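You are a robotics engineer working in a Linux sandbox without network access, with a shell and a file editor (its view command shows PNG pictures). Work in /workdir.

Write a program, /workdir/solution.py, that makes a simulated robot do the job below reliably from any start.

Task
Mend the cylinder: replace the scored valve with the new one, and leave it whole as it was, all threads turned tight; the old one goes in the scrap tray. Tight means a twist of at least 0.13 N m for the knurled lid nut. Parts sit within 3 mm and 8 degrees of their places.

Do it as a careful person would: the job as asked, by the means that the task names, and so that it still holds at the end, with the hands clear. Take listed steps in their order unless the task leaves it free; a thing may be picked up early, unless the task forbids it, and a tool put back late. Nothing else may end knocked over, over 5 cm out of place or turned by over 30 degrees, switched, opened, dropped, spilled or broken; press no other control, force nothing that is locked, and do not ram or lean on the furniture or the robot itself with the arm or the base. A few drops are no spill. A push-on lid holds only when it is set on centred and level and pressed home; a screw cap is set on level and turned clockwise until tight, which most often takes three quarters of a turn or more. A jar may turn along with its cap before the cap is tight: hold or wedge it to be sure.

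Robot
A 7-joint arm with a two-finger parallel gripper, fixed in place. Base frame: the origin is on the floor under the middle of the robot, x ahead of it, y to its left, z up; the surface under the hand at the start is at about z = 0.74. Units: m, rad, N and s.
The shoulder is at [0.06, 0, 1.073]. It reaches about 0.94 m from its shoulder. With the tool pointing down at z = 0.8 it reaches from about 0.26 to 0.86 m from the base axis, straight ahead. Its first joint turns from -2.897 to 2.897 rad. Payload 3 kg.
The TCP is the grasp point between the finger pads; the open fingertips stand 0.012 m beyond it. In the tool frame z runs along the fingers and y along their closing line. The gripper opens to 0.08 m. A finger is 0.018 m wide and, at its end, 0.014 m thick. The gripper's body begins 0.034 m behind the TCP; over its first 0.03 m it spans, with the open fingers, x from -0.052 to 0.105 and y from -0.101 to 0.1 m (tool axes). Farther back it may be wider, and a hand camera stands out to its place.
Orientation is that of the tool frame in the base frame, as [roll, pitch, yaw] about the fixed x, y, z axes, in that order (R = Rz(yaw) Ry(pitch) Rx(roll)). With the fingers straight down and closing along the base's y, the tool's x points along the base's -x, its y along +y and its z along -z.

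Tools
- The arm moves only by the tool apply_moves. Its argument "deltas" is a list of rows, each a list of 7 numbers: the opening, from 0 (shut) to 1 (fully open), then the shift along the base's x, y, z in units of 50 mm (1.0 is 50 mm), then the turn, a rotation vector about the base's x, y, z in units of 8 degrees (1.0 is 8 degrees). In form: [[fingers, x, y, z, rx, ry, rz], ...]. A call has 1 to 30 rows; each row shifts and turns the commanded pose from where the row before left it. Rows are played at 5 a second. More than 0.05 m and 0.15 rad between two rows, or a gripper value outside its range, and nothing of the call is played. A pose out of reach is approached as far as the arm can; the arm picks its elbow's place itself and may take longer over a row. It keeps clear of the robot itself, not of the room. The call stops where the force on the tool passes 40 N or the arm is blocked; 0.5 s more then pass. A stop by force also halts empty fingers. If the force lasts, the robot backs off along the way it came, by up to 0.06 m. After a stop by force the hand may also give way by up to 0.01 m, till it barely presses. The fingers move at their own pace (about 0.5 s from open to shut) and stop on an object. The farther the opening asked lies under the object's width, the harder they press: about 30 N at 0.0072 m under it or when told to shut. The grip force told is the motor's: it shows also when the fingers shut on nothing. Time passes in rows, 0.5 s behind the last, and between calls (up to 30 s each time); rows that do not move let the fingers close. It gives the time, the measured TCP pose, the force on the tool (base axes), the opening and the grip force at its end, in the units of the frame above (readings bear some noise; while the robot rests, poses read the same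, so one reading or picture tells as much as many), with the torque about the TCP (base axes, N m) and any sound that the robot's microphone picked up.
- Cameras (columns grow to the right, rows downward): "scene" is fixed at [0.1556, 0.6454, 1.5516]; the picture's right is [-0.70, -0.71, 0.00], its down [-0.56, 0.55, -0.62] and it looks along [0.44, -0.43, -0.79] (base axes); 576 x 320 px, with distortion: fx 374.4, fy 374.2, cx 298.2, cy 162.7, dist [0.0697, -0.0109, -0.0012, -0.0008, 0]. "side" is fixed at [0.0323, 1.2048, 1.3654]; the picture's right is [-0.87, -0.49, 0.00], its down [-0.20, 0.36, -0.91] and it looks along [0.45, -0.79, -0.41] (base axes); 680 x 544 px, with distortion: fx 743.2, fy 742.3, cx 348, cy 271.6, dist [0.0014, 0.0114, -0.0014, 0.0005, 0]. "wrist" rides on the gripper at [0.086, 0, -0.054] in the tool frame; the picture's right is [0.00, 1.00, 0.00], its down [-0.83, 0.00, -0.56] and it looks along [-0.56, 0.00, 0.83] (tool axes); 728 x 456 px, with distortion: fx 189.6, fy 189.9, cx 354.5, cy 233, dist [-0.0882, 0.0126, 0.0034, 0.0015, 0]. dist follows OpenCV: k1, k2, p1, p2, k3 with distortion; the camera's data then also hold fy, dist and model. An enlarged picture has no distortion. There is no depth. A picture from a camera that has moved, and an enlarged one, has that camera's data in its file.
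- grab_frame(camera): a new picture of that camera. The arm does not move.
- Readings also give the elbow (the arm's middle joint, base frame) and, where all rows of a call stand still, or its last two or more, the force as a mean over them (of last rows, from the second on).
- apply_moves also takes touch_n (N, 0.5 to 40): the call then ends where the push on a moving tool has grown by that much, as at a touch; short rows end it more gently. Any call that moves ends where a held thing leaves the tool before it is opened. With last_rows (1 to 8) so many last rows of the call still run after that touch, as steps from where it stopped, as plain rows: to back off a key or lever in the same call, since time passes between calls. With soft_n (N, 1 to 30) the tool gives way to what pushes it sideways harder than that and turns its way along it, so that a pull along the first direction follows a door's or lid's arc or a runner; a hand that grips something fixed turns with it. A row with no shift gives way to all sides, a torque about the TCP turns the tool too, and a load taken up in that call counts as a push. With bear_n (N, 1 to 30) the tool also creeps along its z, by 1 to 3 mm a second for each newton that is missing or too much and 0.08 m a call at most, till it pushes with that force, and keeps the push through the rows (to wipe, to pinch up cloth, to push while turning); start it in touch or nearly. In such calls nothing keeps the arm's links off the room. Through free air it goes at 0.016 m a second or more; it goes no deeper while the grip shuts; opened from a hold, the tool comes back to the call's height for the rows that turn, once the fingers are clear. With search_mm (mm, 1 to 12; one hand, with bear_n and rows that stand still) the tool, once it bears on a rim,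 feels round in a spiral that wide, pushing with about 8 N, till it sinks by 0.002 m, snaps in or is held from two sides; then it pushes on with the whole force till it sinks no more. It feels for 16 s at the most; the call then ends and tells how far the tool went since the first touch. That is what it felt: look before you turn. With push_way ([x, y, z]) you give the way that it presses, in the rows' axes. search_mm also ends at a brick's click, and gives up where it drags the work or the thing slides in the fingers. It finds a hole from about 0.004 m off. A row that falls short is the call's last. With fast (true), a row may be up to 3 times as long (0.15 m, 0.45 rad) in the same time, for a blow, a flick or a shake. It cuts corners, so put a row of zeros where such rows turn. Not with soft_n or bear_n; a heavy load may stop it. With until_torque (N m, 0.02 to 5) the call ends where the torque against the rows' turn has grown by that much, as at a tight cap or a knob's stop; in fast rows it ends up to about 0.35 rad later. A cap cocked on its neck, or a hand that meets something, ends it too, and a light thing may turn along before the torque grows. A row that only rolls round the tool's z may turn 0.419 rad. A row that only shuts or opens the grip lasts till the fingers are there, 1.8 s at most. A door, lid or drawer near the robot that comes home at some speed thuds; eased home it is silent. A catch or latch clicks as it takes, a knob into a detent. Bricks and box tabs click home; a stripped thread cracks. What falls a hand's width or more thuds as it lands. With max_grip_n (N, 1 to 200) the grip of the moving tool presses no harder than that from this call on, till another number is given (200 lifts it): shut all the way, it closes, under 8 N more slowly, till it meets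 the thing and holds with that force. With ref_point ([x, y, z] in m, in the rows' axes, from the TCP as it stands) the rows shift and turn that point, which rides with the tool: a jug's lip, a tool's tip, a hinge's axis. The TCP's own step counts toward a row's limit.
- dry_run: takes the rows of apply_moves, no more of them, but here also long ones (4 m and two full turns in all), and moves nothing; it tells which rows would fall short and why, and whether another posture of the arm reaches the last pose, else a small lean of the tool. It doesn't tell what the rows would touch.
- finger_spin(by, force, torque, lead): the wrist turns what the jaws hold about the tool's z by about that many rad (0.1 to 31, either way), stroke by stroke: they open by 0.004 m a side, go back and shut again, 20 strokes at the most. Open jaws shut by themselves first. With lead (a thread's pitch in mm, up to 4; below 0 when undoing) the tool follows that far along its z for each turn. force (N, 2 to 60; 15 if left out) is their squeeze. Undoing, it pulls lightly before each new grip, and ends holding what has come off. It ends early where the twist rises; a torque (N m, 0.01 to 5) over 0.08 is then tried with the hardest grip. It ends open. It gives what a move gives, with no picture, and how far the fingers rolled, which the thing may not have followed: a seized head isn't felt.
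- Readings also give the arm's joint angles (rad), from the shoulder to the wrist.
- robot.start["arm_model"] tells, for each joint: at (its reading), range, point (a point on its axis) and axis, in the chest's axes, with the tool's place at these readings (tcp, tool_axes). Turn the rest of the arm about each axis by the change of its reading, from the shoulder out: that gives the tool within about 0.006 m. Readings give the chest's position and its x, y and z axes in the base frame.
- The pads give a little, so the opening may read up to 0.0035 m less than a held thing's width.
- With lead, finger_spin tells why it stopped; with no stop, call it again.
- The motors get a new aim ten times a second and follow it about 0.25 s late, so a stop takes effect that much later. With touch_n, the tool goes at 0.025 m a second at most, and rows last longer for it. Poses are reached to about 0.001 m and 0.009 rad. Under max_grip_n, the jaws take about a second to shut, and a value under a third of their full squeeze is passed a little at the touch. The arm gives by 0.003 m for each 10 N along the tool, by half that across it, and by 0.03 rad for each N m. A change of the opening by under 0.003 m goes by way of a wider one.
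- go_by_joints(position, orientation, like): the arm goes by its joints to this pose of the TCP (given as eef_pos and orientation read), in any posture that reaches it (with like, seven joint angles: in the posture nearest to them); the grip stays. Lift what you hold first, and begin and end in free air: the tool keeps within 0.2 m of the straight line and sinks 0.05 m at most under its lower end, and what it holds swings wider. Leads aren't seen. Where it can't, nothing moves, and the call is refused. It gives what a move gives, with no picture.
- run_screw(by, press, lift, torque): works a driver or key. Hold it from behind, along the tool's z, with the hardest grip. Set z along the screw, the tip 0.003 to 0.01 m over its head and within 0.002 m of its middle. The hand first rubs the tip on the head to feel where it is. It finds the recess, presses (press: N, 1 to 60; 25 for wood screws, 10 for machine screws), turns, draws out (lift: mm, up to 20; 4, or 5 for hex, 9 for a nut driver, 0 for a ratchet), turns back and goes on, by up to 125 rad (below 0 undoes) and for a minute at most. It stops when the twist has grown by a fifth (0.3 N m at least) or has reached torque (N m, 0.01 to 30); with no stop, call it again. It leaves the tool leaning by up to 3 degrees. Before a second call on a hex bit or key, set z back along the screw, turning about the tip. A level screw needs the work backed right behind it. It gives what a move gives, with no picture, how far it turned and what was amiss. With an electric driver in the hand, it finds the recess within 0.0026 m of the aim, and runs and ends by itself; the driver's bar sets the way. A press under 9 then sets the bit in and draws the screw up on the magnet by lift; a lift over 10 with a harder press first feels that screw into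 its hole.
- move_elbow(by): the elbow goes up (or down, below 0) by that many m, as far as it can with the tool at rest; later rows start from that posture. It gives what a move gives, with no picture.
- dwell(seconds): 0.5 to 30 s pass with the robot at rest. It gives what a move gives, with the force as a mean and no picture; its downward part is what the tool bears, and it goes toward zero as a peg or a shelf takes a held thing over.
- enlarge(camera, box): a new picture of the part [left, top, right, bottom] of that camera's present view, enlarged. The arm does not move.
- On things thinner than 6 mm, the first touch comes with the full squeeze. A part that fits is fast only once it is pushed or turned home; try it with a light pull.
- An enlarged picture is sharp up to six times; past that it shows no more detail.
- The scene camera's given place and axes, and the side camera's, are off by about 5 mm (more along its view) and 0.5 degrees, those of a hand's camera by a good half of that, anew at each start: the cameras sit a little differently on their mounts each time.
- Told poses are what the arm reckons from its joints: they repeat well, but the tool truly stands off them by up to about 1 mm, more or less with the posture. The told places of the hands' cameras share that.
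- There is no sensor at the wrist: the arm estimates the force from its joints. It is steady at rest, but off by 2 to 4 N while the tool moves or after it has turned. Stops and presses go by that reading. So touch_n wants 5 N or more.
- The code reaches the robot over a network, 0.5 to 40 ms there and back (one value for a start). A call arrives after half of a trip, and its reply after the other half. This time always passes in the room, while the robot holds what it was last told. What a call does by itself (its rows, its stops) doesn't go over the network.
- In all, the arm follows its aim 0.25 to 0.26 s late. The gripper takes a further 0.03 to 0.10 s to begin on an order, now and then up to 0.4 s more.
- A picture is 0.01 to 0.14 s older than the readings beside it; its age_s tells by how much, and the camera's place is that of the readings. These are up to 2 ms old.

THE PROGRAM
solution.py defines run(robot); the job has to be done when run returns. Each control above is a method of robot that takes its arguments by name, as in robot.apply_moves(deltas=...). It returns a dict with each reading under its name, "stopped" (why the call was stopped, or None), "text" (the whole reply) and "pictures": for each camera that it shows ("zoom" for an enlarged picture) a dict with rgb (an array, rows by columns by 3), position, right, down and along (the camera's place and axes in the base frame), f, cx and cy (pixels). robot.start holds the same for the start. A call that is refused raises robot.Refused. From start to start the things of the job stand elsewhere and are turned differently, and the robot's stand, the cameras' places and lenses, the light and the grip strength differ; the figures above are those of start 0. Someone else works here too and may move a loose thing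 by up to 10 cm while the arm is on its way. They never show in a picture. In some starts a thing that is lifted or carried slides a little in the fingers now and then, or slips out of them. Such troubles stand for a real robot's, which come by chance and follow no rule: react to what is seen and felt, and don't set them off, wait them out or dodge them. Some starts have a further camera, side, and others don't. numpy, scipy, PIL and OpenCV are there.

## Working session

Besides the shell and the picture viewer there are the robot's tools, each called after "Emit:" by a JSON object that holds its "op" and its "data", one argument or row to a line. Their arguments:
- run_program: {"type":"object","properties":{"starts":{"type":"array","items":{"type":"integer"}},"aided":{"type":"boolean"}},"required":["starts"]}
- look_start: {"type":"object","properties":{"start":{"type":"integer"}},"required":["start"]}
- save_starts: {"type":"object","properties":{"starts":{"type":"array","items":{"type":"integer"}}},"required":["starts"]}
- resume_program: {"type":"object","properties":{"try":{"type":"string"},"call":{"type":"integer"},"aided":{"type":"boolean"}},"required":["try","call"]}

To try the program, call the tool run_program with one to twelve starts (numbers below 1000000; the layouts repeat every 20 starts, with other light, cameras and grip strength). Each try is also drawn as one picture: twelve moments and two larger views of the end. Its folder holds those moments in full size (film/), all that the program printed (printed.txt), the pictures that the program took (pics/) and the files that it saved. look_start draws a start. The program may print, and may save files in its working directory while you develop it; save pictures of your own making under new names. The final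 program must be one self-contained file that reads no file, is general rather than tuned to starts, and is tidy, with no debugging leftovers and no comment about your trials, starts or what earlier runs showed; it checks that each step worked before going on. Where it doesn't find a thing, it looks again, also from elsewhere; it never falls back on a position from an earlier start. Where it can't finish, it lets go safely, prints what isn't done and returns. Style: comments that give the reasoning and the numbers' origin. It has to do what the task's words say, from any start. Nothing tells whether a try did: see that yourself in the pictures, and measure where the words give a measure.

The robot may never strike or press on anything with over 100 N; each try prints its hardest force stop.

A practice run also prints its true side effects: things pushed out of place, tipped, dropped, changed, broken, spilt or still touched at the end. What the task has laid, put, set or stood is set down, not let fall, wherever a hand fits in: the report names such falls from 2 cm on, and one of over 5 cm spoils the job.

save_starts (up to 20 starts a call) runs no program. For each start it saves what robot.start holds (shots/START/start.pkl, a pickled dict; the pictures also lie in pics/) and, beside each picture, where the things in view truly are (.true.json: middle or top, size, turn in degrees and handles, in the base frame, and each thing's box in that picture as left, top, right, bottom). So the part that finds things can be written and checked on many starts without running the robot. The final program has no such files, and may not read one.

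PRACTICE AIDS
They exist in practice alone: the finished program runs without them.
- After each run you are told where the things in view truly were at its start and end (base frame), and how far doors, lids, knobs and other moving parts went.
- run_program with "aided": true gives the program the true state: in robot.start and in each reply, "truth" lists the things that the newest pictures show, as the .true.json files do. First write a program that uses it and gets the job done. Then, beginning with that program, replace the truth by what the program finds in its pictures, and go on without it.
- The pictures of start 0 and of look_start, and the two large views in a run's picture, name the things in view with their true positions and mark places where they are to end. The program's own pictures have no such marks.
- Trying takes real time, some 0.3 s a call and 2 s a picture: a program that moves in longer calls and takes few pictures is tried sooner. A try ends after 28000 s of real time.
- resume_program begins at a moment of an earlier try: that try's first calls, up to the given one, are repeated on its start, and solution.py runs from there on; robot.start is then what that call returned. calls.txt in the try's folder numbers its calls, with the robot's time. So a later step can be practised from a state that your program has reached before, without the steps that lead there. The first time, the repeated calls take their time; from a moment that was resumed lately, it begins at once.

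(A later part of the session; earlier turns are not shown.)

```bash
                spots = spots[apart > room + other.shape.radius + 0.015]
        handy = apply(bench.fixtures[BENCH], (0, 0.14, 0))
        self.set_down(part, self.laying_pose(part, spots[np.argsort(norm(spots - handy))]))
        if lean_of(part.pose) > 0.1:
            raise Setback("it does not stand upright yet")

    def seat(self, part, proud=0.0):
        """Lowers the part into its place on the cylinder, or to proud above it, and lets go."""
        arm, bench = self.arm, self.bench

        def above(height, offset=(0, 0)):
            if not is_square(self.hold):
                raise Setback("it needs a new grip before it can be fitted")
            return bench.cylinder @ pose((*offset, height)) @ part.place @ inv(self.hold)

        self.travel(above(part.entry + 0.02))
        self.check_hold()
        bench.sight_cylinder()
        # If it stands on an edge, try again round the aim, a little more than the play away.
        ring = [0.7 * MM * np.array([np.cos(a), np.sin(a)]) for a in np.arange(6) * np.pi / 3]
        for offset in [(0, 0), (0, 0), *ring]:
            for _ in range(2):
                if not arm.feel(above(part.entry, offset), force=10):
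                    arm.settle(above(part.entry, offset))
                before = self.hold
                self.check_hold()
                if norm((self.hold - before)[:3, 3]) < 0.0015:
                    break
            arm.settle(above(part.entry, offset))
            arm.feel(shifted(arm.aim, -UP * (part.entry - proud + 0.004)))
            if arm.tool[2, 3] < above(proud + 0.0013)[2, 3]:    # half the valve frame's height
                return self.let_go()
        arm.feel(above(part.entry + 0.01), force=12)
        raise Setback("it does not go down into its place")

    def inspect(self, part):
        """Checks that the part is home; it takes two views to tell 'high' from 'aside'."""
        bench = self.bench
        C, views = bench.cylinder, []
        part.pose = C @ part.place
        for turn in (0, -np.pi / 2):
            self.travel(hand_pose(apply(C, UP * 0.08), yaw_of(C) + turn))
            view = bench.look(apply(C, UP * 0.02), 0.05)
            # Each view is set right by the cylinder in it, which takes the arm's own error out.
            seen, share = fit([view], BODY, C, ON_BENCH)
            if share > 0.55:
                view.camera = C @ inv(seen) @ view.camera
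            view.screens = [screen for screen in view.screens if screen[0] is not part.shape]
            views.append(view)
        T, share = max((fit(views, part.shape, shifted(part.pose, UP * z), FREE)
                        for z in (0, 0.002, 0.004)), key=lambda found: found[1])
        off = inv(part.pose) @ aligned(T, part.pose, part.shape.symmetry)
        if share < 0.55 or norm(off[:2, 3]) > 0.002 or abs(off[2, 3]) > 0.0013 \
                or norm(turn_between(np.eye(4), off)) > np.radians(4):
            raise Setback("it does not sit in its place")

    def recover(self, part):
        """After a setback: frees the hand and finds out where the part is."""
        arm = self.arm
        if self.held and arm.width > 0.005:
            return self.park(part)
        if self.held:
            part.pose, self.held = arm.tool @ self.hold, None
        arm.grip(max(arm.opening, arm.width + 0.008))
        arm.move(at_height(arm.aim, max(arm.aim[2, 3], part.pose[2, 3] + HOVER)), 0.015)
        arm.grip(WIDEST)
        if not self.bench.sight(part):
            self.bench.find(part)

    def handle(self, part, put):
        """Takes the part and puts it by put(part), starting over after each setback."""
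        for attempt in range(12):
            try:
                if attempt:
                    self.recover(part)
                self.take(part)
                return put(part)
            except Setback as setback:
                print(f"The {part.name}: {setback}.")
        raise Failed(f"the {part.name} could not be put where it belongs")


# ---------------------------------------------------------------- the job

class Job:
    def __init__(self, robot):
        # Fingertips stay 1.3 mm or more off what a part lies on, and off the valve's frame.
        self.nuts = [Part("nut", nut_shape(), (*stud, 32.5), 2, 13) for stud in STUDS]
        self.lid = Part("lid", lid_shape(), (0, 0, 22), 1.3, 21)
        self.chest = Part("chest", chest_shape(), (0, 0, 9), 2.5, 39)
        self.old = Part("scored valve", valve_shape(), (0, 0, 7.5), 4, 6, brass=False)
        self.new = Part("new valve", valve_shape(), (0, 0, 7.5), 4, 6, brass=True)
        self.arm = Arm(robot)
        self.bench = Bench(self.arm, [*self.nuts, self.lid, self.chest, self.old, self.new])
        self.hand = Hand(self.arm, self.bench)

    def steps(self):
        def step(part, put):
            return functools.partial(self.hand.handle, part, put)

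        return [("find the things", self.look_round),
                *(("take a nut off", step(nut, self.hand.park)) for nut in self.nuts),
                ("take the lid off", step(self.lid, self.hand.park)),
                ("take the chest off", step(self.chest, self.hand.park)),
                ("scrap the scored valve", step(self.old, self.scrap)),
                ("fit the new valve", step(self.new, self.fit_on)),
                ("fit the chest", step(self.chest, self.fit_on)),
                ("fit the lid", step(self.lid, self.fit_on)),
                *(("screw a nut on tight", step(nut, self.screw_on)) for nut in self.nuts),
                ("check the scrap tray", self.check_scrap)]

    def look_round(self):
        self.bench.measure_cylinder()
        for part in (*self.nuts, self.lid, self.chest, self.old):
            part.pose = self.bench.cylinder @ part.place
        self.bench.survey()
        self.bench.find(self.new)

    def go_to_scrap_tray(self):
        """Goes to where the tray was and looks for it, until it is found under the hand."""
        bench = self.bench
        for _ in range(4):
            was = bench.fixtures[SCRAP_TRAY][:3, 3]
            self.hand.travel(hand_pose(was + UP * 0.1, yaw_of(bench.cylinder)))
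            tray = bench.find_scrap_tray(was)
            if norm(tray[:3, 3] - was) < 0.015:
                return tray
        raise Failed("the scrap tray does not stay put")

    def is_scrapped(self, tray):
        """All of the valve is inside the rim, and it lies on the tray's floor."""
        points = apply(inv(tray) @ self.old.pose, self.old.shape.points)
        inside = np.all(abs(points[:, :2]) < SCRAP_TRAY.size[:2] / 2)
        return inside and abs(points[:, 2].min()) < 0.004

    def scrap(self, valve):
        tray = self.go_to_scrap_tray()
        self.hand.check_hold()
        spots = apply(tray, [(0, 0, 0), (0.02, 0, 0), (-0.02, 0, 0)])
        self.hand.set_down(valve, self.hand.laying_pose(valve, spots))
        if not self.is_scrapped(self.go_to_scrap_tray()):
            raise Setback("it is not in the scrap tray")

    def check_scrap(self):
        tray = self.go_to_scrap_tray()
        if not self.bench.sight(self.old):
            self.bench.find(self.old)
        if not self.is_scrapped(tray):
            self.hand.handle(self.old, self.scrap)

    def fit_on(self, part):
        self.hand.seat(part)
        self.hand.inspect(part)

    def screw_on(self, nut):
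        """Tight is two grips in a row that each feel the twist, with the nut down on the lid."""
        self.hand.seat(nut, proud=THREAD)
        nut.pose = shifted(self.bench.cylinder @ nut.place, UP * THREAD)
        felt = 0
        for _ in range(7):
            self.hand.straddle(nut)
            stop = self.arm.spin(by=31, force=30, lead=PITCH, torque=TIGHTEN_TO)
            if "nothing" in stop:
                raise Setback("it left the stud")
            slip = re.search(r"([\d.]+) N m", stop)
            twist = TIGHTEN_TO if "torque asked" in stop else float(slip[1]) if slip else 0
            felt = felt + 1 if twist > 1.2 * TIGHT else 0
            if felt == 2:
                return self.hand.inspect(nut)
        raise Setback("it does not come tight")

    def stand_clear(self):
        """Lays down whatever is still held, and takes the open hand up and away."""
        if self.hand.held and self.arm.width > 0.005:
            self.hand.park(self.hand.held)
        self.arm.grip(max(self.arm.opening, self.arm.width + 0.008))
        self.arm.move(at_height(self.arm.aim, self.bench.height + OVERVIEW))


def run(robot):
    job = Job(robot)
    steps = job.steps()
    troubles = (Failed, Setback, robot.Refused)
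    try:
        while steps:
            steps[0][1]()
            steps.pop(0)
        print("The new valve is in, both nuts are tight and the old valve is in the scrap tray.")
    except troubles as trouble:
        print(f"Stopped, as {trouble}. Not done: {'; '.join(name for name, _ in steps)}.")
    try:
        job.stand_clear()
    except troubles as trouble:
        print(f"The hand could not stand clear, as {trouble}.")
EOF
python - <<'EOF'
s=open('/workdir/src/c_vision.py').read()
s=s.replace("the thing's pose and the worst support among the views","the thing's pose and the views' median support").replace("T, min(support(view, shape, T) for view in views)","T, np.median([support(view, shape, T) for view in views])")
open('/workdir/src/c_vision.py','w').write(s)
s=open('/workdir/tmp/footer.py').read()
s=s.replace("log('#%d'%s.n,st,r['text'])","log('#%d'%s.n,st,r['text'][:150])")
s=s.replace("not in('run','play','<lambda>')","not in('run','play','<lambda>','w','handle','<genexpr>')")
s+='''
_ENV=globals()
def _trace(cls,name,show):
    f=getattr(cls,name)
    def w(self,*a,**k):
        loc={}
        def prof(frame,ev,arg):
            if ev=='call' and frame.f_code is f.__code__: loc['f']=frame; _sys.setprofile(None)
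        _sys.setprofile(prof)
        try: return f(self,*a,**k)
        finally:
            _sys.setprofile(None)
            try: log('@'+name,*eval('['+show+']',{**_ENV,**dict(loc['f'].f_locals)}))
            except Exception as e: log('@'+name,'?',repr(e))
    setattr(cls,name,w)
_trace(Bench,'measure_cylinder','P6(C),P6(arm.mount_error),share,felt,[round(float(support(v,WHOLE,C)),2) for v in views]')
_trace(Bench,'sight_cylinder','P6(T),round(share,2)')
_trace(Bench,'spot_tray','shape.size[0],P6(T),round(share,2),seen')
_trace(Bench,'survey','foot is not None and P6(foot),(self.room>.07).sum()')
_trace(Bench,'recognise','part.name,np.round(point*1e3),len(guesses),found and (P6(found[0]),round(float(found[1]),2),P6(part.pose))')
_trace(Hand,'choose_grasp','part.name,round(_,2),P6(hand@FINGERS_DOWN),opening')
_trace(Hand,'check_hold','part.name,round(share,2),P6(self.hold@FINGERS_DOWN)')
_trace(Hand,'seat','part.name,offset,P6(inv(bench.cylinder@part.place)@part.pose)')
_trace(Hand,'inspect','part.name,round(share,2),P6(off)')
'''
open('/workdir/tmp/footer.py','w').write(s)
EOF
cat > tmp/build.sh <<'EOF'
#!/bin/sh
cd /workdir; cat src/*.py "$@" > solution.py; python -m py_compile solution.py; python -m pyflakes solution.py 2>/dev/null | head; wc -l solution.py
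EOF
chmod +x tmp/build.sh; tmp/build.sh tmp/footer.py
cat > tmp/t3.py <<'EOF'
exec(open('tmp/dev.py').read())
ims=[];lb=[]
for f in sorted(glob.glob('runs/008_start*/v*_survey.pkl')):
    d=LD(f); v=VW(d); l=tr(d,'valve chest lid')[0]; c=np.r_[l['centre'][:2],.741]
    sp,room=bare_ground(v,c); plan,_=plan_view(v,c,.32,.002)
    for p,r in zip(sp,room):
        if r>.038: cv2.circle(plan,tuple(((p-c)[:2]/.002+160).astype(int).tolist()),1,(255,0,255) if r<.072 else (0,0,0),-1)
    ims.append(plan); lb.append(f[9:16])
montage(ims,lb,6,280)
EOF
python tmp/t3.py
```

```text
/dev/vda        252G  2.2G   79G   3% /
1424 solution.py
```

View /workdir/tmp/m.png

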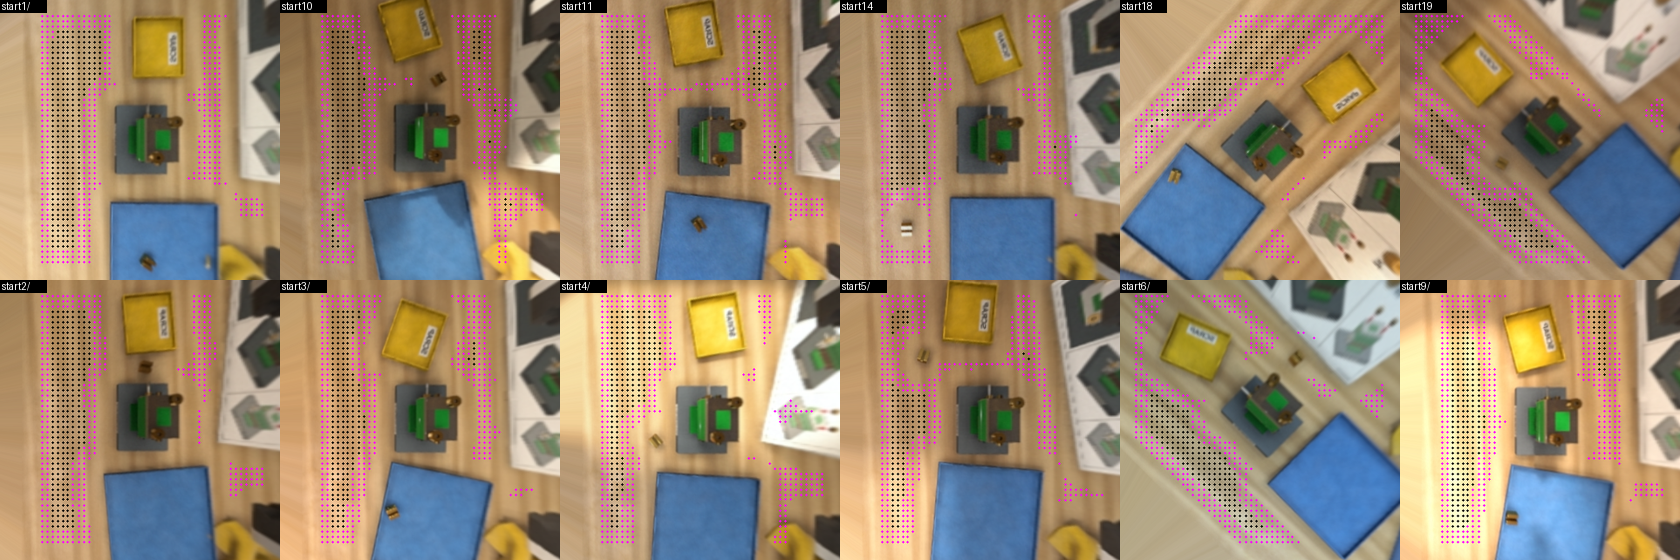

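```bash
cd /workdir && cat tmp/build.sh && cat src/a_geom.py src/b_shapes.py src/b_zparts.py
```

```text
#!/bin/sh
cd /workdir; cat src/*.py "$@" > solution.py; python -m py_compile solution.py; python -m pyflakes solution.py 2>/dev/null | head; wc -l solution.py
"""Replaces the scored slide valve of a model steam cylinder with the new one.

Nuts, lid and chest come off and are laid on bare bench; the old valve goes in the scrap
tray; the new valve, chest, lid and nuts go on, in the order of the instruction card.
The fits leave about 0.5 mm of play, so every pose comes from matching a part's edges in
enlarged wrist pictures: before it is gripped, in the hand, and again once it is let go.
"""
import functools
import itertools
import re

import cv2
import numpy as np
from scipy import ndimage
from scipy.spatial.transform import Rotation

MM = 0.001
UP = np.array([0.0, 0.0, 1.0])


class Setback(Exception):
    """A step did not go as meant; it can be tried again after a fresh look."""


class Failed(Exception):
    """Trying again has not helped, or cannot."""


# ---------------------------------------------------------------- poses (4 x 4)

def pose(at=(0, 0, 0), turn=(0, 0, 0)):
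    T = np.eye(4)
    T[:3, :3] = cv2.Rodrigues(np.array(turn, float))[0]
    T[:3, 3] = at
    return T


def level(at, yaw):
    return pose(at, (0, 0, yaw))


def inv(T):
    return np.linalg.inv(T)


def apply(T, points):
    return np.asarray(points, float) @ T[:3, :3].T + T[:3, 3]


def shifted(T, by):
    return pose(by) @ T


def at_height(T, z):
    return shifted(T, UP * (z - T[2, 3]))


def yaw_of(T):
    return np.arctan2(T[1, 0], T[0, 0])


def lean_of(T):
    return np.arccos(np.clip(T[2, 2], -1, 1))


def aligned(T, like, symmetry):
    """T turned about its own z, in steps of symmetry, to face as like does."""
    yaw = yaw_of(inv(like) @ T)
    return T @ pose(turn=(0, 0, wrap(yaw, symmetry) - yaw))


def turn_between(A, B):
    """Rotation vector, in base axes, that takes A's axes to B's."""
    return Rotation.from_matrix(B[:3, :3] @ A[:3, :3].T).as_rotvec()


def wrap(angle, period=2 * np.pi):
    return (angle + period / 2) % period - period / 2


def norm(v):
    return np.linalg.norm(v, axis=-1)


# ---------------------------------------------------------------- shapes

class Shape:
    """A thing's sharp edges, and the solids that can hide them. Built in mm, kept in m."""

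    def __init__(self, size=(0, 0, 0), symmetry=np.pi, face=None):
        self.size = np.array(size) * MM
        self.radius = norm(self.size[:2]) / 2
        self.symmetry = symmetry        # the turn about z after which it looks the same
        self.face = face                # height of the face to search by, if not the top
        self.points, self.along = np.zeros((0, 3)), np.zeros((0, 3))
        self.boxes, self.rounds = [], []

    def _add(self, points, along):
        self.points = np.vstack([self.points, points * MM])
        self.along = np.vstack([self.along, np.broadcast_to(along, points.shape)])
        return self

    def line(self, a, b):
        a, b = np.array(a, float), np.array(b, float)
        count = max(int(norm(b - a) / max(1.0, self.radius / MM / 35)), 2)
        return self._add(np.linspace(a, b, count + 2)[1:-1], (b - a) / norm(b - a))

    def rectangle(self, length, width, z, y=0.0, x=0.0):
        corners = [(x + sx * length / 2, y + sy * width / 2, z)
                   for sx, sy in ((-1, -1), (1, -1), (1, 1), (-1, 1))]
        for k in range(4):
            self.line(corners[k - 1], corners[k])
        return self

    def circle(self, diameter, z, at=(0, 0)):
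        a = np.linspace(0, 2 * np.pi, int(4 * diameter), endpoint=False)
        ring = np.column_stack([np.cos(a), np.sin(a), 0 * a])
        return self._add(ring * diameter / 2 + [*at, z], np.cross(UP, ring))

    def solid(self, low, high):
        self.boxes.append((np.minimum(low, high) * MM, np.maximum(low, high) * MM))
        return self

    def block(self, length, width, foot, top, y=0.0):
        self.rectangle(length, width, top, y).rectangle(length, width, foot, y)
        for x, side in itertools.product((-length / 2, length / 2), (y - width / 2, y + width / 2)):
            self.line((x, side, foot), (x, side, top))
        return self.solid((-length / 2, y - width / 2, foot), (length / 2, y + width / 2, top))

    def round(self, diameter, foot, top, at=(0, 0)):
        self.rounds.append((np.array(at) * MM, diameter / 2 * MM, foot * MM, top * MM))
        return self

    def outline(self, eye):
        """Edge points and directions seen from eye (own frame), round flanks included."""
        points, along = [self.points], [self.along]
        for at, radius, foot, top in self.rounds:
            to_eye = eye[:2] - at
            spread = np.arccos(min(radius / (norm(to_eye) + 1e-9), 1.0))
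            for a in np.arctan2(to_eye[1], to_eye[0]) + np.array([-spread, spread]):
                xy = at + radius * np.array([np.cos(a), np.sin(a)])
                points.append(np.linspace([*xy, foot], [*xy, top], int((top - foot) / MM))[1:-1])
                along.append(np.tile(UP, (len(points[-1]), 1)))
        points, along = np.vstack(points), np.vstack(along)
        sight = (eye - points) / norm(eye - points)[:, None]
        seen = ~self.hides(np.eye(4), points, eye) & (norm(np.cross(sight, along)) > 0.25)
        return points[seen], along[seen]

    def hides(self, T, points, eye):
        """Which points the solids, standing at T, hide from eye."""
        skin = 0.05 * MM                # an edge must not be hidden by its own solid
        p = apply(inv(T), points)
        ray = apply(inv(T), eye) - p + 1e-12
        hidden = np.zeros(p.shape[:-1], bool)
        for low, high in self.boxes:
            a, b = (low + skin - p) / ray, (high - skin - p) / ray
            hidden |= (np.maximum(np.minimum(a, b).max(-1), 0)
                       < np.minimum(np.maximum(a, b).min(-1), 1))
        for at, radius, foot, top in self.rounds:
            q, d = p[..., :2] - at, ray[..., :2]
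            nearest = -np.sum(q * d, -1) / norm(d) ** 2
            gap = norm(q + nearest[..., None] * d)
            half = np.sqrt(np.maximum((radius - skin) ** 2 - gap ** 2, 0)) / norm(d)
            a, b = (foot + skin - p[..., 2]) / ray[..., 2], (top - skin - p[..., 2]) / ray[..., 2]
            hidden |= (np.maximum(np.maximum(nearest - half, np.minimum(a, b)), 0)
                       < np.minimum(nearest + half, np.maximum(a, b)))
        return hidden


    def skin(self, spacing):
        """Points all over the boxes, at most about spacing (m) apart."""
        points = []
        for low, high in self.boxes:
            counts = np.clip((high - low) / spacing + 2, 2, 16).astype(int)
            grid = np.array(list(itertools.product(*map(np.linspace, low, high, counts))))
            points.append(grid[np.any((grid == low) | (grid == high), 1)])
        return np.vstack(points)


# Sizes in mm, measured on the parts. Each part's frame is at its middle with x along the
# cylinder's axis; the cylinder's own frame is at the middle of the face that the valve is on.
STUDS = ((-29, -15), (29, 15))
PORT_FACE = 0.062               # above the bench
LID_TOP = 0.026                 # above the port face
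STUD_TOP = 0.036


def nut_shape():
    """A knurled ring on a narrower collar; the knurl is taken at its mean diameter."""
    shape = Shape((19, 19, 13), symmetry=0.01).round(18.6, -3.62, 6.5).round(12.4, -6.5, -3.62)
    shape.circle(18.6, 6.5).circle(18.6, -3.62).circle(12.4, -6.5)
    return shape.circle(6.6, 6.5).circle(6.6, -6.5)


def lid_shape():
    shape = Shape((76, 54, 8)).block(76, 54, -4, 4).rectangle(32, 24, 4)
    for stud in STUDS:
        shape.circle(6.8, 4, stud)
    return shape


def chest_shape():
    shape = Shape((76, 54, 18)).block(76, 54, -9, 9).rectangle(40, 34, 9)
    for stud in STUDS:
        shape.circle(7, 9, stud)
    return shape


def valve_shape():
    """A base and two cheeks; the chest's rod lies in the groove between them."""
    shape = Shape((24, 22, 15)).block(24, 22, -7.5, -0.5)
    return shape.block(24, 7.8, -0.5, 7.5, -7.1).block(24, 7.8, -0.5, 7.5, 7.1)


def whole_shape():
    """What shows of the cylinder while it is together."""
    shape = Shape((76, 54, 39), face=LID_TOP).block(76, 54, 18, 26).rectangle(32, 24, 26)
    shape.solid((-38, -27, 0), (38, 27, 26)).rectangle(76, 54, 0)
    for stud in STUDS:
        shape.round(18.6, 28.9, 39, stud).circle(6.6, 39, stud)
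    return shape


def body_shape():
    """The stripped cylinder: port face, three ports and studs; then what is under them."""
    shape = Shape((76, 54, 36), face=0).rectangle(76, 54, 0).rectangle(4.5, 14, 0)
    shape.rectangle(2.5, 14, 0, x=-7).rectangle(2.5, 14, 0, x=7)
    for stud in STUDS:
        shape.round(6, 0, 35, stud).circle(4, 36, stud)
    for side in (-1, 1):                            # the frame round the valve
        shape.solid((side * 12.6, -13.5, 0), (side * 14.5, 13.5, 2.5))
        shape.solid((-14.5, side * 11.6, 0), (14.5, side * 13.5, 2.5))
    for x, y, top in ((38, 27, 0), (45, 22, -3), (78, 6, -16), (31, 28, -40), (75, 55, -46)):
        shape.solid((-x, -y, -62), (x, y, top))     # block, end covers, rod, foot, base plate
    return shape


def tray_shape(length, width):
    """The frame is on the floor, which like the rim is 4 thick."""
    shape = Shape((length, width, 13)).rectangle(length, width, 9).rectangle(length, width, -4)
    shape.rectangle(length - 8, width - 8, 9)
    x, y = length / 2, width / 2
    for side in (-1, 1):
        shape.solid((side * x, -y, -4), (side * (x - 4), y, 9))
        shape.solid((-x, side * y, -4), (x, side * (y - 4), 9))
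    return shape.solid((-x, -y, -4), (x, y, 0))


WHOLE, BODY = whole_shape(), body_shape()
SCRAP_TRAY, PARTS_TRAY = tray_shape(130, 110), tray_shape(240, 230)
BENCH = Shape().solid((-2000, -2000, -1000), (2000, 2000, 0))
CARD = Shape().solid((-215, -150, -100), (215, 0, 300))     # A3; the frame is at its foot
CARD_LEAN = np.radians(26)
```

```bash
cd /workdir && cat src/c_vision.py src/d_arm.py
```

```text
# ---------------------------------------------------------------- seeing

class View:
    """A picture without distortion, and the camera that took it."""

    def __init__(self, picture, mount_error=np.eye(4), screens=()):
        self.rgb, self.f = picture["rgb"], picture["f"]
        self.centre = np.array([picture["cx"], picture["cy"]])
        self.told = np.eye(4)
        axes = np.column_stack([picture[k] for k in ("right", "down", "along")])
        self.told[:3, :3] = Rotation.from_matrix(axes).as_matrix()
        self.told[:3, 3] = picture["position"]
        self.camera = self.told @ mount_error
        self.screens = list(screens)    # (shape, pose) of what may stand in the way
        if "dist" in picture:
            K = np.array([[self.f, 0, picture["cx"]], [0, self.f, picture["cy"]], [0, 0, 1]])
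            self.rgb = cv2.undistort(self.rgb, K, np.array(picture["dist"], float))
        self.slopes = slopes(self.rgb)

    def project(self, points):
        p = apply(inv(self.camera), points)
        return self.centre + self.f * p[..., :2] / np.maximum(p[..., 2:], 1e-3)

    def on_plane(self, pixels, z):
        xy = (np.asarray(pixels, float) - self.centre) / self.f
        ray = np.concatenate([xy, np.ones_like(xy[..., :1])], -1) @ self.camera[:3, :3].T
        return self.camera[:3, 3] + ray * (z - self.camera[2, 3]) / ray[..., 2:]

    def pixel_size(self, point):
        return max(apply(inv(self.camera), point)[2], 0.02) / self.f

    def sees(self, points):
        pixels = self.project(points)
        seen = np.all((pixels > 3) & (pixels < np.array(self.rgb.shape[1::-1]) - 4), -1)
        for shape, T in self.screens:
            seen &= ~shape.hides(T, points, self.camera[:3, 3])
        return seen

    def colours(self, points):
        """Hue (degrees), saturation and value (0 to 1) at those points that are seen."""
        pixels = self.project(points[self.sees(points)])
        if len(pixels) == 0:
            return np.zeros((3, 1))
        return hsv(sample(self.rgb, pixels[None]))[:, 0]


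def sample(image, pixels):
    return cv2.remap(image, pixels.astype(np.float32), None, cv2.INTER_LINEAR,
                     borderMode=cv2.BORDER_REPLICATE)


def hsv(rgb):
    return np.moveaxis(cv2.cvtColor(rgb.astype(np.float32) / 255, cv2.COLOR_RGB2HSV), -1, 0)


def slopes(rgb):
    """Gradients of the colours' logarithms: an edge is as strong in shade as in sun."""
    image = cv2.GaussianBlur(np.log(rgb.astype(np.float32) + 20), (0, 0), 0.9)
    return cv2.Scharr(image, -1, 1, 0) / 32, cv2.Scharr(image, -1, 0, 1) / 32


def edge_strength(gx, gy, nx, ny):
    """0 to 1: how clearly the colour changes along the normal, and only along it.

    Wood grain and sensor noise stay under 0.01 a pixel; the parts' edges pass 0.03.
    """
    slope = np.maximum(norm(gx * nx + gy * ny) - 1.5 * norm(gy * nx - gx * ny), 0)
    return slope ** 2 / (slope ** 2 + 0.02 ** 2), slope


def match_edges(view, shape, T, reach):
    """For each seen edge point of a shape, the picture's edge within reach (m) of it.

    Returns the points (shape's frame), their normals and matches in the picture,
    and the strength of each match.
    """
    local, along = shape.outline(apply(inv(T), view.camera[:3, 3]))
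    seen = view.sees(apply(T, local))
    local, along = local[seen], along[seen]
    if len(local) < 10:
        return np.zeros((0, 3)), np.zeros((0, 2)), np.zeros((0, 2)), np.zeros(0)
    pixels = view.project(apply(T, local))
    tangent = view.project(apply(T, local + 0.1 * MM * along)) - pixels
    normal = tangent[:, ::-1] * [1, -1] / (norm(tangent)[:, None] + 1e-9)
    span = max(reach / view.pixel_size(T[:3, 3]), 1.5)
    steps = np.linspace(-span, span, 2 * int(np.ceil(max(span, 6))) + 1)
    probes = pixels[:, None] + steps[:, None] * normal[:, None]
    gx, gy = (sample(g, probes) for g in view.slopes)
    strength, slope = edge_strength(gx, gy, normal[:, None, :1], normal[:, None, 1:])
    peak = (slope[:, 1:-1] >= slope[:, :-2]) & (slope[:, 1:-1] > slope[:, 2:])
    merit = peak * strength[:, 1:-1] * (1 - 0.5 * (steps[1:-1] / span) ** 2)
    rows, best = np.arange(len(local)), merit.argmax(1) + 1
    before, top, after = (slope[rows, best + k] for k in (-1, 0, 1))
    vertex = np.clip((after - before) / (2 * (2 * top - before - after) + 1e-9), -0.5, 0.5)
    found = pixels + (steps[best] + vertex * (steps[1] - steps[0]))[:, None] * normal
    return local, normal, found, strength[rows, best] * peak[rows, best - 1]


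def robust_step(residuals, count, weights, scale, stiffness, pull=0.0):
    """Gauss-Newton from zero for count unknowns; misses beyond scale lose their say."""
    r = residuals(np.zeros(count))
    J = np.column_stack([(residuals(1e-5 * e) - r) / 1e-5 for e in np.eye(count)])
    x = np.zeros(count)
    for _ in range(4):
        w = weights / (1 + ((r + J @ x) / scale) ** 2) ** 2
        x = -np.linalg.solve(J.T @ (w[:, None] * J) + np.diag(stiffness),
                             J.T @ (w * r) + stiffness * pull)
    return x


ON_BENCH = (0, 1, 5)            # what a fit may change, of x, y, z and the turns about them
UPRIGHT = (0, 1, 2, 5)
FREE = (0, 1, 2, 3, 4, 5)


def nudged(T, x, freedom, axes=np.eye(3)):
    change = np.zeros(6)
    change[list(freedom)] = x
    moved = pose(turn=axes @ change[3:]) @ T
    moved[:3, 3] = T[:3, 3] + axes @ change[:3]
    return moved


def support(view, shape, T):
    """The share of a shape's edges in view that the picture shows within 0.45 mm."""
    strength = match_edges(view, shape, T, 0.45 * MM)[3]
    return strength.sum() / max(len(strength), 0.25 * len(shape.points))


def fit(views, shape, T, freedom, reaches=(2, 1.5, 1, 0.7, 0.5, 0.5), axes=np.eye(3)):
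    """Draws a pose onto the pictures' edges (reaches in mm); gives it and its support."""
    for reach in reaches:
        matches = [match_edges(view, shape, T, reach * MM) for view in views]
        sizes = [view.pixel_size(T[:3, 3]) for view in views]

        def misses(x):
            moved = nudged(T, x, freedom, axes)
            return np.concatenate([size * np.sum((view.project(apply(moved, p)) - q) * n, 1)
                                   for view, size, (p, n, q, _) in zip(views, sizes, matches)])

        weights = np.concatenate([m[3] for m in matches])
        damping = np.array([0.02, 0.02, 0.02, 1e-5, 1e-5, 1e-5])[list(freedom)]
        scale = max(0.7 * reach * MM, min(sizes))
        T = nudged(T, robust_step(misses, len(freedom), weights, scale, damping), freedom, axes)
    return T, np.mean([support(view, shape, T) for view in views])


def calibrate(views, shape, T, freedom):
    """Finds how the wrist camera truly sits, from views of one thing from all round.

    A mount error turns with the wrist while the thing stays, so the two can be told
    apart. Returns the error, the thing's pose and the views' median support.
    """
    error = np.zeros(6)
    # The mount is off by about 3 mm and 0.3 degrees; misses are counted in pixels.
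    stiffness = np.r_[np.full(3, 0.003 ** -2), np.full(3, 0.005 ** -2), np.ones(len(freedom))] * 9

    def mount(e):
        for view in views:
            view.camera = view.told @ pose(e[:3], e[3:])

    # The first matches come from each view's own fit, which absorbs the mount error.
    mount(error)
    own = [max((fit([view], shape, guess, UPRIGHT) for guess in search(view, shape, T, 0.015)),
               key=lambda found: found[1], default=(T, 0))[0] for view in views]
    for reach in (0.6, 0.8, 0.5, 0.4, 0.4):
        matches = [match_edges(view, shape, S, reach * MM) for view, S in zip(views, own)]

        def misses(x):
            mount(error + x[:6])
            moved = nudged(T, x[6:], freedom)
            return np.concatenate([np.sum((view.project(apply(moved, p)) - q) * n, 1)
                                   for view, (p, n, q, _) in zip(views, matches)])

        x = robust_step(misses, len(stiffness), np.concatenate([m[3] for m in matches]),
                        1.5 if own[0] is T else 100, stiffness,
                        np.r_[error, np.zeros(len(freedom))])
        error, T = error + x[:6], nudged(T, x[6:], freedom)
        mount(error)
        own = [T] * len(views)
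    return pose(error[:3], error[3:]), T, np.median([support(view, shape, T) for view in views])


def plan_view(view, middle, radius, cell):
    """The picture redrawn on the level plane through middle, and that grid's points."""
    ticks = np.arange(-int(radius / cell), int(radius / cell) + 1) * cell
    x, y = np.meshgrid(ticks, ticks)
    grid = np.stack([x, y, 0 * x], -1) + middle
    shrink = cell / view.pixel_size(middle)
    rgb = cv2.GaussianBlur(view.rgb, (0, 0), 0.4 * shrink) if shrink > 1.3 else view.rgb
    return sample(rgb, view.project(grid)), grid


def search(view, shape, T, radius, count=3):
    """The likeliest poses of a shape lying as T does, but anywhere within radius, at any yaw.

    Redrawn on the plane of the shape's top, that face looks the same everywhere, so one
    template for each yaw can be slid over maps of the edges in twelve directions.
    """
    top = apply(T, shape.points)[:, 2].max() if shape.face is None else T[2, 3] + shape.face
    middle = np.r_[T[:2, 3], top]
    cell = max(shape.radius / 45, radius / 300, 0.6 * view.pixel_size(middle))
    near, margin = int(radius / cell), int(1.6 * shape.radius / cell) + 2
    gx, gy = slopes(plan_view(view, middle, (near + margin + 0.5) * cell, cell)[0])
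    maps = [cv2.blur(cv2.dilate(edge_strength(0.6 * gx, 0.6 * gy, np.float32(np.cos(a)),
                                              np.float32(np.sin(a)))[0], None), (3, 3))
            for a in np.arange(12) * np.pi / 12]
    size = 2 * near + 1
    best, best_yaw = np.zeros((size, size), np.float32), np.zeros((size, size))
    for yaw in np.arange(0, shape.symmetry if abs(T[2, 2]) > 0.9 else 2 * np.pi, np.radians(5)):
        turned = nudged(T, [yaw], [5])
        local, along = shape.outline(apply(inv(turned), view.camera[:3, 3]))
        points, ahead = apply(turned, local), apply(turned, local + MM * along)
        keep = np.flatnonzero(abs(points[:, 2] - top) < (MM if radius > 0.04 else 1))
        keep = keep[::len(keep) // 100 + 1]
        points, ahead = (view.on_plane(view.project(p[keep]), top) for p in (points, ahead))
        bins = np.round(np.arctan2(*(ahead - points)[:, 1::-1].T) * 12 / np.pi + 6).astype(int) % 12
        cells = np.clip(np.round((points - middle)[:, :2] / cell).astype(int), -margin, margin)
        score = np.zeros_like(best)
        for (i, j), b in zip(cells + margin, bins):
            score += maps[b][j:j + size, i:i + size]
        score /= max(len(bins), 1)
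        best_yaw[score > best] = yaw
        best = np.maximum(best, score)
    peaks = np.argwhere((best == ndimage.maximum_filter(best, int(0.5 * shape.radius / cell) + 2))
                        & (best > 0.2))
    peaks = sorted(map(tuple, peaks), key=lambda p: -best[p])[:count]
    return [nudged(T, [(i - near) * cell, (j - near) * cell, best_yaw[j, i]], ON_BENCH)
            for j, i in peaks]



def green_spots(view, z):
    """Where the picture's largest green patches are, if they lie at height z."""
    hue, saturation, value = hsv(view.rgb)
    green = (abs(hue - 125) < 40) & (saturation > 0.45) & (value > 0.1)
    labels, _ = ndimage.label(ndimage.binary_dilation(green, iterations=2))
    largest = np.argsort(-np.bincount(labels.ravel())[1:])[:5] + 1
    return [view.on_plane(np.argwhere(labels == k).mean(0)[::-1], z) for k in largest]


def lone_spots(view, middle):
    """Where small things may lie, whichever way up; the clear and near ones first.

    Such a thing has a colour found nowhere on a ring 30 mm round it, as rims and corners do not.
    """
    plan, grid = plan_view(view, middle, 0.5, 2 * MM)
    image = cv2.GaussianBlur(np.log(plan + np.float32(20)), (0, 0), 1)
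    odd = np.inf
    for a in np.radians(np.arange(0, 360, 6)):
        neighbour = np.roll(image, (round(15 * np.cos(a)), round(15 * np.sin(a))), (0, 1))
        odd = np.minimum(odd, norm(image - neighbour))
    odd = cv2.GaussianBlur(odd * view.sees(grid), (0, 0), 3)
    peaks = (odd == ndimage.maximum_filter(odd, 11)) & (odd > 0.08)
    return grid[peaks][np.argsort(-odd[peaks] / (0.1 + norm(grid[peaks] - middle)))]


def card_foot(view, origin):
    """The pose of the card's foot: a 0.42 m line behind origin where wood turns to white."""
    along = np.arange(-0.45, 0.45, 0.01)
    sides = [[(x, y, 0) for x in along] for y in (0.006, -0.006)]
    best, foot = 0.15, None
    for yaw, back in itertools.product(np.radians(range(-24, 25)), np.arange(0.1, 0.3, 0.003)):
        T = origin @ level((0, -back, 0), yaw)
        colours = np.log(sample(view.rgb, view.project(apply(T, sides))) + 20.0)
        warmth = colours[..., 0] - colours[..., 2]
        step = np.clip(warmth[0] - warmth[1], -0.3, 0.3)
        score = ndimage.uniform_filter1d(step, 42, mode="constant")
        if score.max() > best:
            best, foot = score.max(), T @ pose((along[score.argmax()], 0, 0))
    return foot


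def bare_ground(view, middle):
    """Points of the largest edgeless area round middle, and how far each is from an edge.

    Wood grain and shadows change the colours' logarithms by up to 0.1 in 4 mm, things by 0.3.
    """
    cell = 4 * MM
    plan, grid = plan_view(view, middle, 0.32, cell)
    labels, _ = ndimage.label((np.hypot(*map(norm, slopes(plan))) < 0.17) & view.sees(grid))
    bare = labels == np.bincount(labels.ravel())[1:].argmax() + 1
    room = ndimage.distance_transform_edt(np.pad(bare, 1))[1:-1, 1:-1] * cell
    return grid[::3, ::3].reshape(-1, 3), room[::3, ::3].ravel()


# ---------------------------------------------------------------- the arm

SHOULDER = np.array([0.06, 0.0, 1.073])
FINGERTIP = 0.012               # beyond the TCP
WIDEST = 0.08
FINGERS_DOWN = pose(turn=(0, np.pi, 0))


def hand_pose(at, yaw, lean=0.0, roll=0.0):
    """The camera looks along yaw and the jaws close across it; a lean over 0 lifts the camera."""
    return level(at, yaw) @ pose(turn=(roll, 0, 0)) @ pose(turn=(0, lean, 0)) @ FINGERS_DOWN


def heading(T):
    """The yaw of a pose as hand_pose counts it, read from its y axis."""
    return np.arctan2(-T[0, 1], T[1, 1])


def bearing(point):
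    return np.arctan2(point[1] - SHOULDER[1], point[0] - SHOULDER[0])


def wrist_turn(T):
    """About how far joint 7 is from the middle of its range; its ends are at 2.86 rad."""
    return wrap(heading(T) - bearing(T[:3, 3]) - np.pi / 4)


def wrist_point(T):
    """By the arm's model: 0.207 m behind the TCP, then 0.088 m toward the shoulder."""
    flange = T[:3, 3] - 0.207 * T[:3, 2]
    inward = np.cross(np.cross(T[:3, 2], SHOULDER - flange), T[:3, 2])
    return flange + 0.088 * inward / norm(inward)


def hand_shape(width):
    """What hides things from the wrist camera: pads, fingers and body, in the tool's frame."""
    shape, half = Shape(), width / 2 / MM
    for side in (-1, 1):
        shape.solid((-10.5, side * (half - 0.3), -10), (10.5, side * (half + 16), 12.3))
        shape.solid((-12, side * (half + 7), -34), (12, side * (half + 28), -6))
    return shape.solid((-25, -106, -110), (25, 106, -30))


@functools.cache
def hand_skin(width):
    """Points on all of the hand, with some mm to spare; measured in pictures of it."""
    shape = hand_shape(width).solid((-56, -20, -90), (-25, 20, -43))    # box opposite the camera
    shape.solid((74, -25, -95), (117, 25, -50))                         # camera
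    return shape.solid((-70, -70, -260), (70, 70, -110)).skin(3 * MM)   # flange and its handle


def rows_between(poses, opening):
    return np.array([[opening / WIDEST, *(B - A)[:3, 3] / 0.05, *turn_between(A, B) / np.radians(8)]
                     for A, B in itertools.pairwise(poses)]).tolist()


class Arm:
    def __init__(self, robot):
        self.robot = robot
        self.reading = robot.start
        self.aim = self.tool            # the commanded pose, from which rows count
        self.opening = WIDEST
        self.lenses = robot.start["pictures"]
        self.mount = inv(self.tool) @ View(self.lenses["wrist"]).told
        self.mount_error = np.eye(4)

    @property
    def tool(self):
        turn = Rotation.from_euler("xyz", self.reading["orientation"])
        return pose(self.reading["eef_pos"], turn.as_rotvec())

    @property
    def width(self):
        return self.reading["grip_width"]

    def play(self, poses, **options):
        """Sends the hand through the poses, one a row. False if it ended short of the last."""
        for first in range(0, len(poses), 30):
            batch = [self.aim, *poses[first:first + 30]]
            rows = rows_between(batch, self.opening)
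            self.reading = self.robot.apply_moves(deltas=rows, **options)
            self.aim = batch[-1]
            if self.reading["stopped"] or "out of reach" in self.reading["text"]:
                self.aim = self.tool
                if "left the tool" in self.reading["text"]:
                    raise Setback("it slipped out of the fingers")
                return False
        return True

    def path(self, start, goal, step):
        """A straight line; the hand turns the way round that joint 7 allows."""
        swing = wrap(bearing(goal[:3, 3]) - bearing(start[:3, 3]))
        joint = -np.pi / 4 - self.reading["joint angles"][6]
        yaw = swing + wrap(joint + wrist_turn(goal) - wrist_turn(start)) - joint
        lean = turn_between(start, level((0, 0, 0), -yaw) @ goal)
        shift = (goal - start)[:3, 3]
        count = int(max(norm(shift) / step, (abs(yaw) + norm(lean)) / 0.14)) + 1
        poses = []
        for s in np.arange(1, count + 1) / count:
            T = level((0, 0, 0), s * yaw) @ pose(turn=s * lean) @ start
            T[:3, 3] = start[:3, 3] + s * shift
            poses.append(T)
        return poses

    def reaches(self, stops):
        """Whether the arm could go through these poses from where it is."""
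        poses = [self.aim]
        for stop in stops:
            leg = self.path(poses[-1], stop, 0.1)
            poses += [*leg[:-1:len(leg) // 8 + 1], stop]
        return "fall short" not in self.robot.dry_run(deltas=rows_between(poses, WIDEST))["text"]

    def move(self, goal, step=0.04):
        if not self.play(self.path(self.aim, goal, step)):
            raise Setback("the arm was stopped on its way")

    def feel(self, goal, force=6):
        """Moves slowly to goal; True if something was touched on the way."""
        return not self.play(self.path(self.aim, goal, 0.002), touch_n=force)

    def settle(self, goal):
        """Joint friction leaves a move up to 1 mm off; feeds the reading back to remove that."""
        for _ in range(5):
            off, turn = (goal - self.tool)[:3, 3], turn_between(self.tool, goal)
            if norm(off[:2]) < 0.3 * MM and abs(off[2]) < 0.5 * MM and norm(turn) < 0.005:
                return
            change = np.r_[np.clip(off, -0.0015, 0.0015), np.clip(turn, -0.03, 0.03)]
            self.play([nudged(self.aim, 0.8 * change, FREE)])

    def grip(self, opening):
        self.opening = min(opening, WIDEST)
        self.play([self.aim])

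    def spin(self, **arguments):
        """finger_spin; gives its reason for stopping, or '' if it has more to do."""
        self.reading = self.robot.finger_spin(**arguments)
        self.aim = self.tool
        self.opening = 0 if self.reading["grasp_force"] > 5 else self.width
        return self.reading["stopped"] or ""

    def look(self, point=None, radius=None, camera="wrist"):
        """A whole picture, or an enlarged one of what lies within radius of a point."""
        # Pictures are older than their readings, so the hand must have come to rest.
        self.reading = self.robot.dwell(seconds=0.5)
        if point is None:
            picture = self.robot.grab_frame(camera=camera)["pictures"][camera]
        else:
            box = self.box_round(point, radius, camera)
            picture = self.robot.enlarge(camera=camera, box=box)["pictures"]["zoom"]
        if camera != "wrist":
            return View(picture)
        return View(picture, self.mount_error, [(hand_shape(self.width), self.tool)])

    def box_round(self, point, radius, camera):
        """The part of the raw picture to enlarge; more than six times shows nothing more."""
        lens = self.lenses[camera]
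        eye = self.tool @ self.mount @ self.mount_error if camera == "wrist" else View(lens).told
        p = apply(inv(eye), point)
        depth = max(p[2], 0.02)
        xy = p[:2] / depth
        r2 = min(xy @ xy, 4)
        k1, k2 = lens.get("dist", (0, 0))[:2]
        middle = [lens["cx"], lens["cy"]] + lens["f"] * xy * (1 + k1 * r2 + k2 * r2 ** 2)
        whole = np.array(lens["rgb"].shape[1::-1])
        half = whole / 2 * np.clip(2 * lens["f"] * radius / depth / whole[1], 1 / 6, 1)
        middle = np.clip(middle, half, whole - half)
        return np.r_[middle - half, middle + half].round().astype(int).tolist()
```

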